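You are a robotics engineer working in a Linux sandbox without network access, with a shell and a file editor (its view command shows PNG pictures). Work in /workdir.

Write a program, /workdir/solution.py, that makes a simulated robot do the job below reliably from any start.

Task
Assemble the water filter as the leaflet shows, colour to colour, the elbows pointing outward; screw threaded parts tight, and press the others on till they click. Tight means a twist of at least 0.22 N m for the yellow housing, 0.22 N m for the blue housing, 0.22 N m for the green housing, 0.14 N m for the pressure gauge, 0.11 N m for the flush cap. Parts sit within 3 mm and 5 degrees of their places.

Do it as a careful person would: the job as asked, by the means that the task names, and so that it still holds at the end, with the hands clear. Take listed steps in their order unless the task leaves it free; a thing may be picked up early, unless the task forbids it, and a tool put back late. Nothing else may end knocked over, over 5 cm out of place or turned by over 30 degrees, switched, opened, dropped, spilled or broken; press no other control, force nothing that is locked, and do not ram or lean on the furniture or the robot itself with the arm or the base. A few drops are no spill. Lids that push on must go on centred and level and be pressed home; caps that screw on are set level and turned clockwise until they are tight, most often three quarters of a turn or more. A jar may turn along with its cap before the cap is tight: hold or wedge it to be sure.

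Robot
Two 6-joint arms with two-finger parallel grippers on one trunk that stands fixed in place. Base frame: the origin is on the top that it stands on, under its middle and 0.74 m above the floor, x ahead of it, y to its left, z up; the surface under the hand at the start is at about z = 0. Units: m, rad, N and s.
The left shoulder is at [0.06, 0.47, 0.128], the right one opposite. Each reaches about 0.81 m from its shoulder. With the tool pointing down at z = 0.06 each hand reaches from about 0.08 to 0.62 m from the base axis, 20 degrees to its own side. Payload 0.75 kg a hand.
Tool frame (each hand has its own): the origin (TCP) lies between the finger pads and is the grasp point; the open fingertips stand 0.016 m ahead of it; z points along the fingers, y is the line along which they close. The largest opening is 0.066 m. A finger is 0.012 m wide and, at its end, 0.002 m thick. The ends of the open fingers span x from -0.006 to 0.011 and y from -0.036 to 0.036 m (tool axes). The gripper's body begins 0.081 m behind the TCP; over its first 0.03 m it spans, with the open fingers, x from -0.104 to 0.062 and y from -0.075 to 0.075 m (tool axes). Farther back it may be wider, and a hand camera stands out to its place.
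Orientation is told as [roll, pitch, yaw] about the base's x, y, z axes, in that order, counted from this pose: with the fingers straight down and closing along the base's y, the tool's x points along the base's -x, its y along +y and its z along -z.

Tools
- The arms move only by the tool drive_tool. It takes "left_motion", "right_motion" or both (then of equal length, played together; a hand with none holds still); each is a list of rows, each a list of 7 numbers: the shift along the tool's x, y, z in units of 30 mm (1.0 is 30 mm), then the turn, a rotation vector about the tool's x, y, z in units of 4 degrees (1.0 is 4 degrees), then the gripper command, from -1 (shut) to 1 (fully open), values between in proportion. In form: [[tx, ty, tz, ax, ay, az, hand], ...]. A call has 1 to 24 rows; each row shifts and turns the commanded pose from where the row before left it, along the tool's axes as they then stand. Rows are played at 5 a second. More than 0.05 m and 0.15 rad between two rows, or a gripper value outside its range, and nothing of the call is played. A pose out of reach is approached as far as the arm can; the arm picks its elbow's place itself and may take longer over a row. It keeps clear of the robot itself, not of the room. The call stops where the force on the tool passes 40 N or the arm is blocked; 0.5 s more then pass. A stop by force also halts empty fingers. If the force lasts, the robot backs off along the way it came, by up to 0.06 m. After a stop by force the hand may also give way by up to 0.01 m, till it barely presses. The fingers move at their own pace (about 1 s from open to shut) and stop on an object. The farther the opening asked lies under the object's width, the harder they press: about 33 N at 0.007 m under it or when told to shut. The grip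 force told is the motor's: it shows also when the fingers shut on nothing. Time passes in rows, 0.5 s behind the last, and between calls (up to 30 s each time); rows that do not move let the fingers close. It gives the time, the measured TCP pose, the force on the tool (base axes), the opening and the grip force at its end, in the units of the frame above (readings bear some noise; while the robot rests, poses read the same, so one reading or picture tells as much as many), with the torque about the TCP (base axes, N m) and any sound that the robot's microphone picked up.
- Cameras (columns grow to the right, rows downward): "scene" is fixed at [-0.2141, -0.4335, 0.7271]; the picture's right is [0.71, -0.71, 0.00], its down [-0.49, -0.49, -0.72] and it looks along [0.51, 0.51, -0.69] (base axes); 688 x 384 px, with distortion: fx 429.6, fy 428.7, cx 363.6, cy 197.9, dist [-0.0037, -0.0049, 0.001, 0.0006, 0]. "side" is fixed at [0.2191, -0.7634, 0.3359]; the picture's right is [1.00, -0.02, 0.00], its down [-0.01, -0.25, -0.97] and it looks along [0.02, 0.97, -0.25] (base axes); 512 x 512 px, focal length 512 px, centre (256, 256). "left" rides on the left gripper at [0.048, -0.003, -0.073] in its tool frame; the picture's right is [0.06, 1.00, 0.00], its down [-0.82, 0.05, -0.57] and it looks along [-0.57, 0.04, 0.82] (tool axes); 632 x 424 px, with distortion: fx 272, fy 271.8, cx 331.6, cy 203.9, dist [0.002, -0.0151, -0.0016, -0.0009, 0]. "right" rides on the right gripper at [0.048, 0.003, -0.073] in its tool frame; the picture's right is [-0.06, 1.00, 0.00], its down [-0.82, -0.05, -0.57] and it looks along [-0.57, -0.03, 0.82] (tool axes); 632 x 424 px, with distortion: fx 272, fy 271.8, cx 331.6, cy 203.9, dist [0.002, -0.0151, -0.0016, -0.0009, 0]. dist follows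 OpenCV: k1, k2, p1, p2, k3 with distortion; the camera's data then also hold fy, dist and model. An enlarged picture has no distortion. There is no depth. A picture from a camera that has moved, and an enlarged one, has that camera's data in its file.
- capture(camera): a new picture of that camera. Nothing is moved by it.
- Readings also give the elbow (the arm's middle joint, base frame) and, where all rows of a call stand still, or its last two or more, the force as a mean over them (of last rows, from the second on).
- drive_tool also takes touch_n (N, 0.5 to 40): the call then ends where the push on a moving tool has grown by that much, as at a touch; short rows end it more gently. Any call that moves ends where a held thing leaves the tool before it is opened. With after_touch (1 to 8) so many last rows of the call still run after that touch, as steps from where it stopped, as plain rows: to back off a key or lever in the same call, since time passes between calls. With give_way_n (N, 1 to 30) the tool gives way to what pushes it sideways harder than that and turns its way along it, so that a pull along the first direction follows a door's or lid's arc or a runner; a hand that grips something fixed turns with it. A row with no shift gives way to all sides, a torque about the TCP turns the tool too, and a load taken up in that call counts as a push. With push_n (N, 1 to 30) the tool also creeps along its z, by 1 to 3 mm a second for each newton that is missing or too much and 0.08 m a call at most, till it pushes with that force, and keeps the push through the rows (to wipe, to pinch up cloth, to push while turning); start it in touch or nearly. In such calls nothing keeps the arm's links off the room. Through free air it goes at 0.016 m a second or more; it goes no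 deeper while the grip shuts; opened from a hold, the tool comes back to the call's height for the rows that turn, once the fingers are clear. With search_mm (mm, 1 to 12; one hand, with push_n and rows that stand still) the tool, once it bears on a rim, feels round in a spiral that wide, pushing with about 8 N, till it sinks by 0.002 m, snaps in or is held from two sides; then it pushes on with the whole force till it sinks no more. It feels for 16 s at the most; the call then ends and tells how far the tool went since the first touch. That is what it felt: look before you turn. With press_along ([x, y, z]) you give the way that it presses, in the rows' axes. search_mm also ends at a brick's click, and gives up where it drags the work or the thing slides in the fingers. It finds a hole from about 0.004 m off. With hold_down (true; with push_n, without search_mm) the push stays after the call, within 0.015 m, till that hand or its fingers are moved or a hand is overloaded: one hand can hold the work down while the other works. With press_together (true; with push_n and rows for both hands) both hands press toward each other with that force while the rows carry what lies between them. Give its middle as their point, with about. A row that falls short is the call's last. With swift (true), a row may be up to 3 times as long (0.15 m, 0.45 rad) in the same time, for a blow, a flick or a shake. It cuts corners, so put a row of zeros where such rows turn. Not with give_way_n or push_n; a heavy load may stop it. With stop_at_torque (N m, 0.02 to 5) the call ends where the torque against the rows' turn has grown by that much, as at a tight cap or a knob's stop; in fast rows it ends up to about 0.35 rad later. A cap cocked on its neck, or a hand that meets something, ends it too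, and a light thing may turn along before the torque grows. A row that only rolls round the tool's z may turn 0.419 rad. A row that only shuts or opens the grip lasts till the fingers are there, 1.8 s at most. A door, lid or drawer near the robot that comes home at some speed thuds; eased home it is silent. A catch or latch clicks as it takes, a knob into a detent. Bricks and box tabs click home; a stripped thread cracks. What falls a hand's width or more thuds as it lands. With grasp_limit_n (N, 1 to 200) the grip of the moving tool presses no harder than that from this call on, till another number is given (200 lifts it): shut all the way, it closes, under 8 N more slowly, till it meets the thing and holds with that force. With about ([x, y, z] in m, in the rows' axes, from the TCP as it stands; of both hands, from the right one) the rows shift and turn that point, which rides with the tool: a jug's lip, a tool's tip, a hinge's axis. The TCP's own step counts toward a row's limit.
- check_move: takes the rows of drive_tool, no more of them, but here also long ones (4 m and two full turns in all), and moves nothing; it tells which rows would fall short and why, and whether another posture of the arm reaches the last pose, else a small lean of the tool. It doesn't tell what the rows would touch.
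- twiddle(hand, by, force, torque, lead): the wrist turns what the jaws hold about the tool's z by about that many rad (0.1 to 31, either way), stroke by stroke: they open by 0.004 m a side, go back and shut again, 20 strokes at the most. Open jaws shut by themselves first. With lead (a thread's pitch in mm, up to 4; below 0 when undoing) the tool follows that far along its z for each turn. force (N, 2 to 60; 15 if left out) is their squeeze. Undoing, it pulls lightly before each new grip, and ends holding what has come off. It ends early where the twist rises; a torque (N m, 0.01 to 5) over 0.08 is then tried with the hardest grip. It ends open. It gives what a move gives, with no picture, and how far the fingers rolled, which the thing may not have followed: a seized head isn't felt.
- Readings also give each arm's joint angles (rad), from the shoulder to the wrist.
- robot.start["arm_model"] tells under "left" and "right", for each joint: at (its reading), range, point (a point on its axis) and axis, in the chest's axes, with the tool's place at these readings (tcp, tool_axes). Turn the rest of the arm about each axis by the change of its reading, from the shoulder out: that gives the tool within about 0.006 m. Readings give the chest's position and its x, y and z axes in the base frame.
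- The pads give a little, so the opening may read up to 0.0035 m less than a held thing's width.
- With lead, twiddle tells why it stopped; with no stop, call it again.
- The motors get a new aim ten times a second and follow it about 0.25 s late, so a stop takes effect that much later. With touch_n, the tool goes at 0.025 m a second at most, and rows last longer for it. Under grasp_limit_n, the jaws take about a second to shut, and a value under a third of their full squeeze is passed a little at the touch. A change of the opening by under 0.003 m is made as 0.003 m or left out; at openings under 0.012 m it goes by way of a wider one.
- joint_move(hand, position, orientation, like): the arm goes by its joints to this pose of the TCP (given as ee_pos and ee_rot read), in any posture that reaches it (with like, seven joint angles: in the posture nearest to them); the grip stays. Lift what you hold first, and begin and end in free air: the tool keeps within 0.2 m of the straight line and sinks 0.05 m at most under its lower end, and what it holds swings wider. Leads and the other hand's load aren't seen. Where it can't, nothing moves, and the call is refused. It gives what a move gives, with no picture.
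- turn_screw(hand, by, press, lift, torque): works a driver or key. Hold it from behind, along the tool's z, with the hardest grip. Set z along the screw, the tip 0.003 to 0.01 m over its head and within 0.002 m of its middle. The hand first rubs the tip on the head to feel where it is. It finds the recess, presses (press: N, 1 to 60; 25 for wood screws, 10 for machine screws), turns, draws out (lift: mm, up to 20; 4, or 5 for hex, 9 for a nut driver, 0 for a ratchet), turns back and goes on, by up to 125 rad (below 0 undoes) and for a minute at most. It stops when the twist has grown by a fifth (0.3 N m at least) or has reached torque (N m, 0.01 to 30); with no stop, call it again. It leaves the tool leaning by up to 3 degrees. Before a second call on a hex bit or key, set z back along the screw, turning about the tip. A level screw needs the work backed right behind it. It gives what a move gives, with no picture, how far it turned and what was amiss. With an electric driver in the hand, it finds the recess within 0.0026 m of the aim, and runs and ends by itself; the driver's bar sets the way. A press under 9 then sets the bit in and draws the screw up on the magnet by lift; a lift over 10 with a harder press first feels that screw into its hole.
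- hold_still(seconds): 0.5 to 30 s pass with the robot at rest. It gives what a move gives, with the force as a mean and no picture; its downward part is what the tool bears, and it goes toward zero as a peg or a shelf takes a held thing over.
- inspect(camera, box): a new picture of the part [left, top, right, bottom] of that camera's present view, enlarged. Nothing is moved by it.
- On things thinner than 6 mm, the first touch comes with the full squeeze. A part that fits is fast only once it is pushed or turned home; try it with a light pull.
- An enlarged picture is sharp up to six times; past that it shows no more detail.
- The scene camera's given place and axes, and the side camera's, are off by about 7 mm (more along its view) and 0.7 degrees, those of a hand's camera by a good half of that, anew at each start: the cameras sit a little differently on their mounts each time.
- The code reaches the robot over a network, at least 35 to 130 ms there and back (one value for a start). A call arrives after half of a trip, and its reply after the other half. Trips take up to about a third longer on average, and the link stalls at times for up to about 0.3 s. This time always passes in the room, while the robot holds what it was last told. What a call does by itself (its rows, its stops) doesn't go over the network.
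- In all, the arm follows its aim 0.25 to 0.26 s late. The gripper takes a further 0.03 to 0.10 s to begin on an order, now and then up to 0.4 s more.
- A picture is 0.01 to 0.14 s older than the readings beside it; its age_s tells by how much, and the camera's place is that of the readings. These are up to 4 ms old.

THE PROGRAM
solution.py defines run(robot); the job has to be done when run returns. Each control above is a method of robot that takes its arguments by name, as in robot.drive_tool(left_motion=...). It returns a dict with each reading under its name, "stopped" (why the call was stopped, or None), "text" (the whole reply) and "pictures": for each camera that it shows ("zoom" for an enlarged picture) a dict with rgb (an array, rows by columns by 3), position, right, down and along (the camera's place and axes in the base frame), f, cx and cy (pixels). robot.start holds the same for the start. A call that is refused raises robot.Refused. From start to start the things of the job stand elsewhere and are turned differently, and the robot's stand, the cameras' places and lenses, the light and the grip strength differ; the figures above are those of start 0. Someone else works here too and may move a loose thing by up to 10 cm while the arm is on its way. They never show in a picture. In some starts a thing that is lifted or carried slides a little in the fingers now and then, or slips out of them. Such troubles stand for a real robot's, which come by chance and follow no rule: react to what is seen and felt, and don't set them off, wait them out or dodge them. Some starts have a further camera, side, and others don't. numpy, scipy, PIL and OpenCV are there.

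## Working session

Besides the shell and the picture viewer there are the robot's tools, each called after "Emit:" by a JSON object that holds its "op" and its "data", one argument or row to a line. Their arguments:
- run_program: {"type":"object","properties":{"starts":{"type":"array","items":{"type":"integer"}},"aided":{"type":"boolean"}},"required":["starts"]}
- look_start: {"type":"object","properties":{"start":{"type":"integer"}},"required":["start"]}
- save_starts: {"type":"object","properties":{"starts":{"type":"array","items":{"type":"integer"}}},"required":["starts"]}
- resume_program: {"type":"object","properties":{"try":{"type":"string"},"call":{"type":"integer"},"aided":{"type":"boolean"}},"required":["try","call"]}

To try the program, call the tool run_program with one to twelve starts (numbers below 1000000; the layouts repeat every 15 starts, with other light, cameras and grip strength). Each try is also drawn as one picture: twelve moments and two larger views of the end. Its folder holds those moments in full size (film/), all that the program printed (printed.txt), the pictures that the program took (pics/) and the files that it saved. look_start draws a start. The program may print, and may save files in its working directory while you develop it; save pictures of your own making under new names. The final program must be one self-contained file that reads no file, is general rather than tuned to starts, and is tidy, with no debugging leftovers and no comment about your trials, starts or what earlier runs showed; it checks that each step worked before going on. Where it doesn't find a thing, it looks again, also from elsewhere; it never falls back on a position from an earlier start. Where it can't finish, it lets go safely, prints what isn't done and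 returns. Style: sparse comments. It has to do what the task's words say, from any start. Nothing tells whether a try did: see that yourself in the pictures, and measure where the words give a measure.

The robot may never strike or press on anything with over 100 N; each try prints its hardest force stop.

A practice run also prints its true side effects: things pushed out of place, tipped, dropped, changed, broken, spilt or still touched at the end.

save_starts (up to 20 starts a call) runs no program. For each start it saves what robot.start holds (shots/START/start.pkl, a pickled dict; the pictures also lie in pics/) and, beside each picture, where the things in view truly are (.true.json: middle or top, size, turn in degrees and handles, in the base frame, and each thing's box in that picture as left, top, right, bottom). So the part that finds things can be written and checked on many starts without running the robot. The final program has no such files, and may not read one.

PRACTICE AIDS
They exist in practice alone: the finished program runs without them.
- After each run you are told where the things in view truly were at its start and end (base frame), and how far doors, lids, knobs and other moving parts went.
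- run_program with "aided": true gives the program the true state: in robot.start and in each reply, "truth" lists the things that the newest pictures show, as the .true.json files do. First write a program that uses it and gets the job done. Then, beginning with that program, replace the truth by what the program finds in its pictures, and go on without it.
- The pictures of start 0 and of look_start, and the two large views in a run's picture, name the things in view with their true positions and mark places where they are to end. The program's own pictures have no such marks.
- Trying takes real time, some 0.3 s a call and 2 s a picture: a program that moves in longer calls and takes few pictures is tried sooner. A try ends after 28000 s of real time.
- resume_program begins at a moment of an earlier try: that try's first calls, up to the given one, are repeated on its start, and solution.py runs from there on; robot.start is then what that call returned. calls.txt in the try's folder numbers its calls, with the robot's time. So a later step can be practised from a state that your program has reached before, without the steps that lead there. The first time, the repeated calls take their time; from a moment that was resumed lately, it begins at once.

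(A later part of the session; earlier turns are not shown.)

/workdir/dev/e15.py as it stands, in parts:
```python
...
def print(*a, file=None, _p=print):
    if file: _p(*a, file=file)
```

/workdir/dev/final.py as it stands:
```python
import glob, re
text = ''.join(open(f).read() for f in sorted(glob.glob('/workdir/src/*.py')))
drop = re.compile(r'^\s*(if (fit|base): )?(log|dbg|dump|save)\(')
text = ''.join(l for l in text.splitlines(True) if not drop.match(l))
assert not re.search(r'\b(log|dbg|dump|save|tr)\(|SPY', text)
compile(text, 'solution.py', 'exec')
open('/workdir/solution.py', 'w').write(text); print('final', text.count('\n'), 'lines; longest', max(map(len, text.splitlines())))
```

View /tmp/around.png

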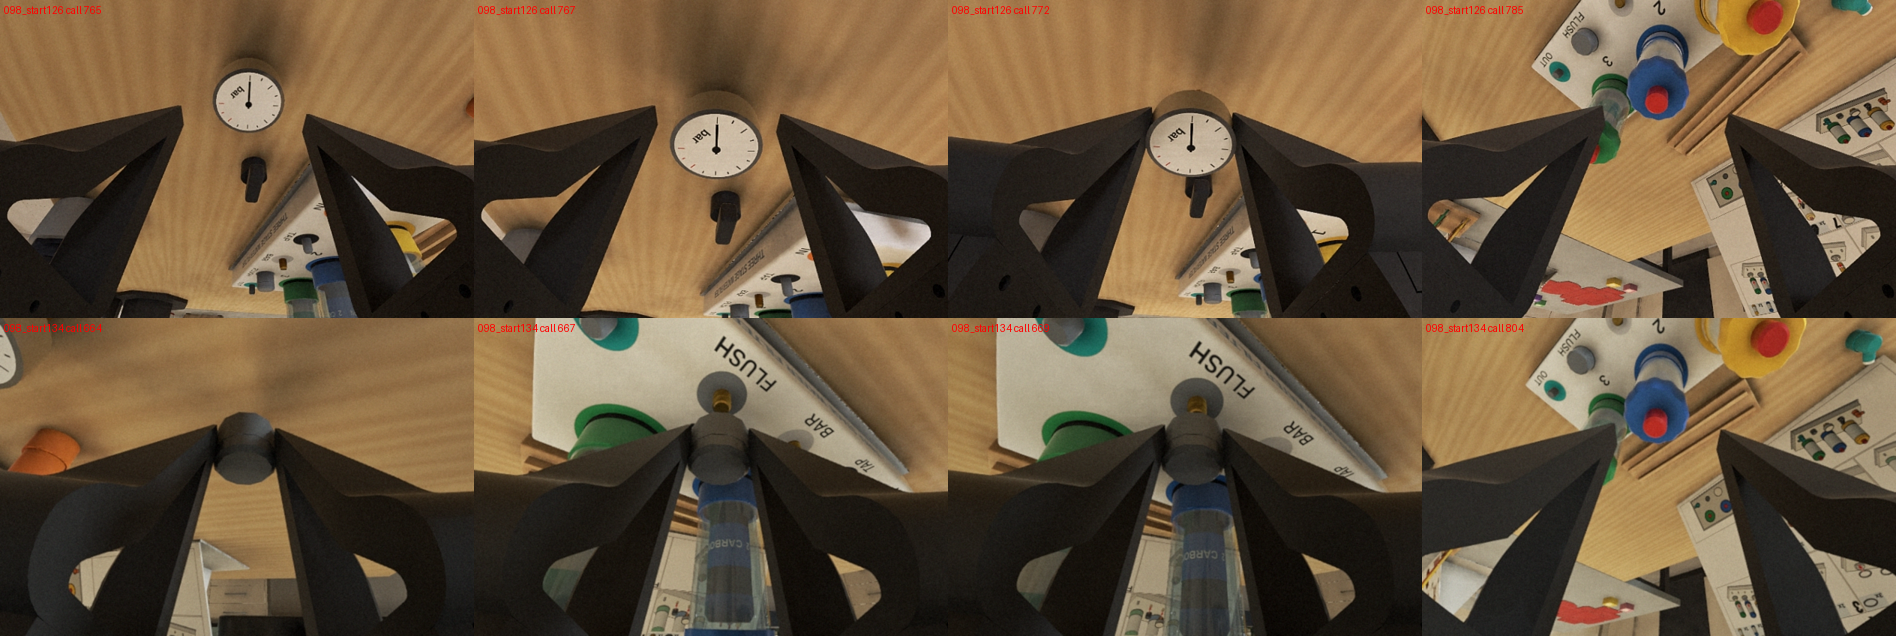

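```bash
cd /workdir && f(){ awk -v a=$2 -v b=$3 '{ if ($1>=a && $1<=b) printf "%s%s%.1f ", ($1%10==0? "["$1"]":""), (substr($4,1,3)=="dri"?"":substr($4,1,3)), $2-t; t=$2 }' runs/$1/calls.txt; echo; }; f 098_start134 669 800; echo; f 098_start134 835 900;  echo; awk '/joint_move/{ if (p) print prev" | "$0; p=1; prev=$0; next } {p=0}' runs/089_start100/calls.txt; cat > solution.py <<'E'
def run(robot):
    s = robot.start
    print(s['stopped'], s['t'], [(k, s[k + '_ee_pos'], s[k + '_ee_rot'], s[k + '_joint angles'], s[k + '_ft_force'], s[k + '_opening']) for k in ('left', 'right')], s.get('heard'))
    for c in ('left', 'right'): r = robot.capture(camera=c); T = r['truth']; T = T['things'] if isinstance(T, dict) and 'things' in T else T; print(str([t for t in T if 'flush' in str(t)])[:600])
E
```

```text
cap0.2 [670]2.0 1.9 1.6 1.3 1.4 2.8 0.9 1.2 2.7 1.7 [680]1.6 1.9 3.6 0.9 1.0 2.6 1.7 1.7 2.8 0.9 [690]1.1 2.6 1.7 1.8 1.7 1.9 3.6 0.9 1.4 2.8 [700]1.6 1.7 1.6 1.8 1.6 2.9 0.9 1.0 2.8 1.7 [710]1.9 4.1 0.8 1.2 2.9 1.6 1.7 1.6 1.7 2.8 [720]0.9 1.0 2.6 1.7 1.7 1.6 4.6 0.8 1.3 2.7 [730]1.6 1.6 1.7 4.0 0.9 1.0 2.7 1.7 1.7 1.6 [740]2.9 0.9 1.0 2.6 1.7 1.6 1.7 2.8 0.9 1.2 [750]2.7 1.6 1.7 4.1 0.8 1.1 2.7 1.6 1.7 1.7 [760]1.6 3.0 0.8 1.2 2.7 1.6 1.7 4.6 0.8 1.1 [770]2.9 1.6 1.7 2.8 0.9 1.1 2.6 1.7 1.6 1.7 [780]1.6 3.8 0.9 1.2 2.7 1.6 1.7 1.6 1.7 1.6 [790]4.5 1.8 joi0.9 joi0.8 0.9 1.5 5.6 1.4 0.9 3.7 [800]cap0.1 

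cap0.1 3.3 cap0.2 3.1 cap0.1 [840]3.3 cap0.1 2.3 cap0.2 2.1 0.8 cap0.2 3.2 cap0.2 9.4 [850]cap0.1 2.3 cap0.1 2.1 1.6 1.3 1.4 1.9 joi0.9 1.4 [860]1.1 1.0 1.1 1.0 5.4 5.5 0.9 1.0 1.4 cap0.1 [870]3.0 0.9 cap0.1 3.3 0.9 cap0.1 5.6 1.5 cap0.1 5.6 [880]1.2 0.9 che0.7 che0.2 che0.1 5.3 2.7 0.9 cap0.2 2.1 [890]1.8 cap0.2 1.9 1.9 1.6 1.7 1.7 1.3 cap0.1 6.0 [900]2.0 

1 0.8 s joint_move | 2 1.6 s joint_move
766 1166.6 s joint_move | 767 1167.4 s joint_move
```

Emit:
{"op": "resume_program", "data": {
  "try": "098_start134",
  "call": 789,
  "aided": true
}}

```text
start 134: the program ran to its end; ended at 1347 s after 2 calls; force stops 0; side effects: prefilter flush is still touched; picture: runs/103_start134/film.png
truly, at the start (base frame, m): seal ring middle [0.419, 0.086, 0.029], turned -90.0 degrees; seal ring middle [0.42, -0.002, 0.029], turned -90.0 degrees; seal ring middle [0.42, -0.09, 0.029], turned -90.0 degrees; yellow cartridge middle [0.377, 0.339, 0.05], turned -108.0 degrees; yellow housing middle [0.512, -0.228, 0.063], turned -119.0 degrees; vent cap middle [0.141, -0.097, 0.009], turned -60.0 degrees; blue cartridge middle [0.425, 0.394, 0.05], turned -87.0 degrees; blue housing middle [0.424, -0.222, 0.063], turned -87.0 degrees; vent cap middle [0.195, -0.162, 0.009], turned -107.0 degrees; green cartridge middle [0.385, 0.244, 0.05], turned -113.0 degrees; green housing middle [0.338, -0.213, 0.063], turned -110.0 degrees; vent cap middle [0.139, -0.183, 0.009], turned -110.0 degrees; orange elbow middle [0.295, 0.265, 0.019], turned 170.0 degrees; teal elbow middle [0.447, 0.26, 0.019], turned -8.0 degrees; tap grip middle [0.125, 0.131, 0.015], turned -15.0 degrees; pressure gauge middle [0.219, 0.32, 0.016], turned -112.0 degrees
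truly, at the end (base frame, m): seal ring middle [0.312, 0.133, 0.038], turned -141.0 degrees; seal ring middle [0.312, 0.039, 0.038], turned -26.0 degrees; seal ring middle [0.311, -0.052, 0.038], turned -37.0 degrees; yellow cartridge middle [0.312, 0.132, 0.086], turned -124.0 degrees; yellow housing middle [0.312, 0.132, 0.103], turned 125.0 degrees; vent cap middle [0.312, 0.132, 0.165], turned -30.0 degrees; blue cartridge middle [0.312, 0.04, 0.086], turned -134.0 degrees; blue housing middle [0.312, 0.04, 0.103], turned 143.0 degrees; vent cap middle [0.312, 0.04, 0.165], turned -107.0 degrees; green cartridge middle [0.312, -0.052, 0.086], turned -173.0 degrees; green housing middle [0.312, -0.052, 0.103], turned 48.0 degrees; vent cap middle [0.312, -0.052, 0.165], turned -129.0 degrees; orange elbow middle [0.295, 0.265, 0.019], turned 170.0 degrees; teal elbow middle [0.447, 0.26, 0.019], turned -8.0 degrees; tap grip middle [0.125, 0.131, 0.015], turned -15.0 degrees; pressure gauge middle [0.219, 0.32, 0.016], turned -112.0 degrees
None 1346.8 [('left', [0.2383, -0.0158, 0.0594], [0.024, -0.262, 0.672], [1.306, 0.738, 0.0, 1.025, -0.229, 1.51, 2.011], [1.3, -6.8, 5.6], 0.0252), ('right', [0.3013, -0.49, 0.2953], [-0.017, -0.009, -0.014], [-0.068, -0.368, 0.0, 1.719, -0.017, 1.782, -0.058], [-0.1, 0.2, 2.9], 0.0377)] None
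[]
[]
```

Emit:
{"op": "resume_program", "data": {
  "try": "098_start134",
  "call": 791,
  "aided": true
}}

```text
start 134: the program ran to its end; ended at 1354 s after 2 calls; force stops 0; side effects: prefilter flush is still touched; picture: runs/104_start134/film.png
truly, at the start (base frame, m): seal ring middle [0.419, 0.086, 0.029], turned -90.0 degrees; seal ring middle [0.42, -0.002, 0.029], turned -90.0 degrees; seal ring middle [0.42, -0.09, 0.029], turned -90.0 degrees; yellow cartridge middle [0.377, 0.339, 0.05], turned -108.0 degrees; yellow housing middle [0.512, -0.228, 0.063], turned -119.0 degrees; vent cap middle [0.141, -0.097, 0.009], turned -60.0 degrees; blue cartridge middle [0.425, 0.394, 0.05], turned -87.0 degrees; blue housing middle [0.424, -0.222, 0.063], turned -87.0 degrees; vent cap middle [0.195, -0.162, 0.009], turned -107.0 degrees; green cartridge middle [0.385, 0.244, 0.05], turned -113.0 degrees; green housing middle [0.338, -0.213, 0.063], turned -110.0 degrees; vent cap middle [0.139, -0.183, 0.009], turned -110.0 degrees; orange elbow middle [0.295, 0.265, 0.019], turned 170.0 degrees; teal elbow middle [0.447, 0.26, 0.019], turned -8.0 degrees; tap grip middle [0.125, 0.131, 0.015], turned -15.0 degrees; pressure gauge middle [0.219, 0.32, 0.016], turned -112.0 degrees
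truly, at the end (base frame, m): seal ring middle [0.312, 0.133, 0.038], turned -141.0 degrees; seal ring middle [0.312, 0.039, 0.038], turned -26.0 degrees; seal ring middle [0.311, -0.052, 0.038], turned -37.0 degrees; yellow cartridge middle [0.312, 0.132, 0.086], turned -124.0 degrees; yellow housing middle [0.312, 0.132, 0.103], turned 125.0 degrees; vent cap middle [0.312, 0.132, 0.165], turned -30.0 degrees; blue cartridge middle [0.312, 0.04, 0.086], turned -134.0 degrees; blue housing middle [0.312, 0.04, 0.103], turned 143.0 degrees; vent cap middle [0.312, 0.04, 0.165], turned -107.0 degrees; green cartridge middle [0.312, -0.052, 0.086], turned -173.0 degrees; green housing middle [0.312, -0.052, 0.103], turned 48.0 degrees; vent cap middle [0.312, -0.052, 0.165], turned -129.0 degrees; orange elbow middle [0.295, 0.265, 0.019], turned 170.0 degrees; teal elbow middle [0.447, 0.26, 0.019], turned -8.0 degrees; tap grip middle [0.125, 0.131, 0.015], turned -15.0 degrees; pressure gauge middle [0.219, 0.32, 0.016], turned -112.0 degrees
stopped in row 1 (left hand): the held thing left the tool; the commanded pose is now the measured one 1353.1 [('left', [0.2249, -0.003, 0.0572], [-0.009, -0.201, -0.501], [1.288, 0.487, 0.0, 1.468, -0.157, 1.044, 0.855], [0.8, -2.9, 0.4], 0.0), ('right', [0.3014, -0.4897, 0.2951], [-0.016, -0.009, -0.014], [-0.068, -0.368, 0.0, 1.719, -0.016, 1.782, -0.058], [1.6, -0.2, 1.2], 0.0377)] None
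[{'name': 'flush cap', 'centre': [0.24, -0.022, 0.047], 'size': [0.026, 0.026, 0.021], 'yaw': -11.0, 'tilt': 0, 'foot_top_z': [0.036, 0.057]}]
[{'name': 'flush cap', 'centre': [0.24, -0.022, 0.047], 'size': [0.026, 0.026, 0.021], 'yaw': -11.0, 'tilt': 0, 'foot_top_z': [0.036, 0.057]}]
```

```bash
cd /workdir && cp solution.py dev/peek2.py; cp dev/clean_096.py solution.py
```

```text
(no output)
```

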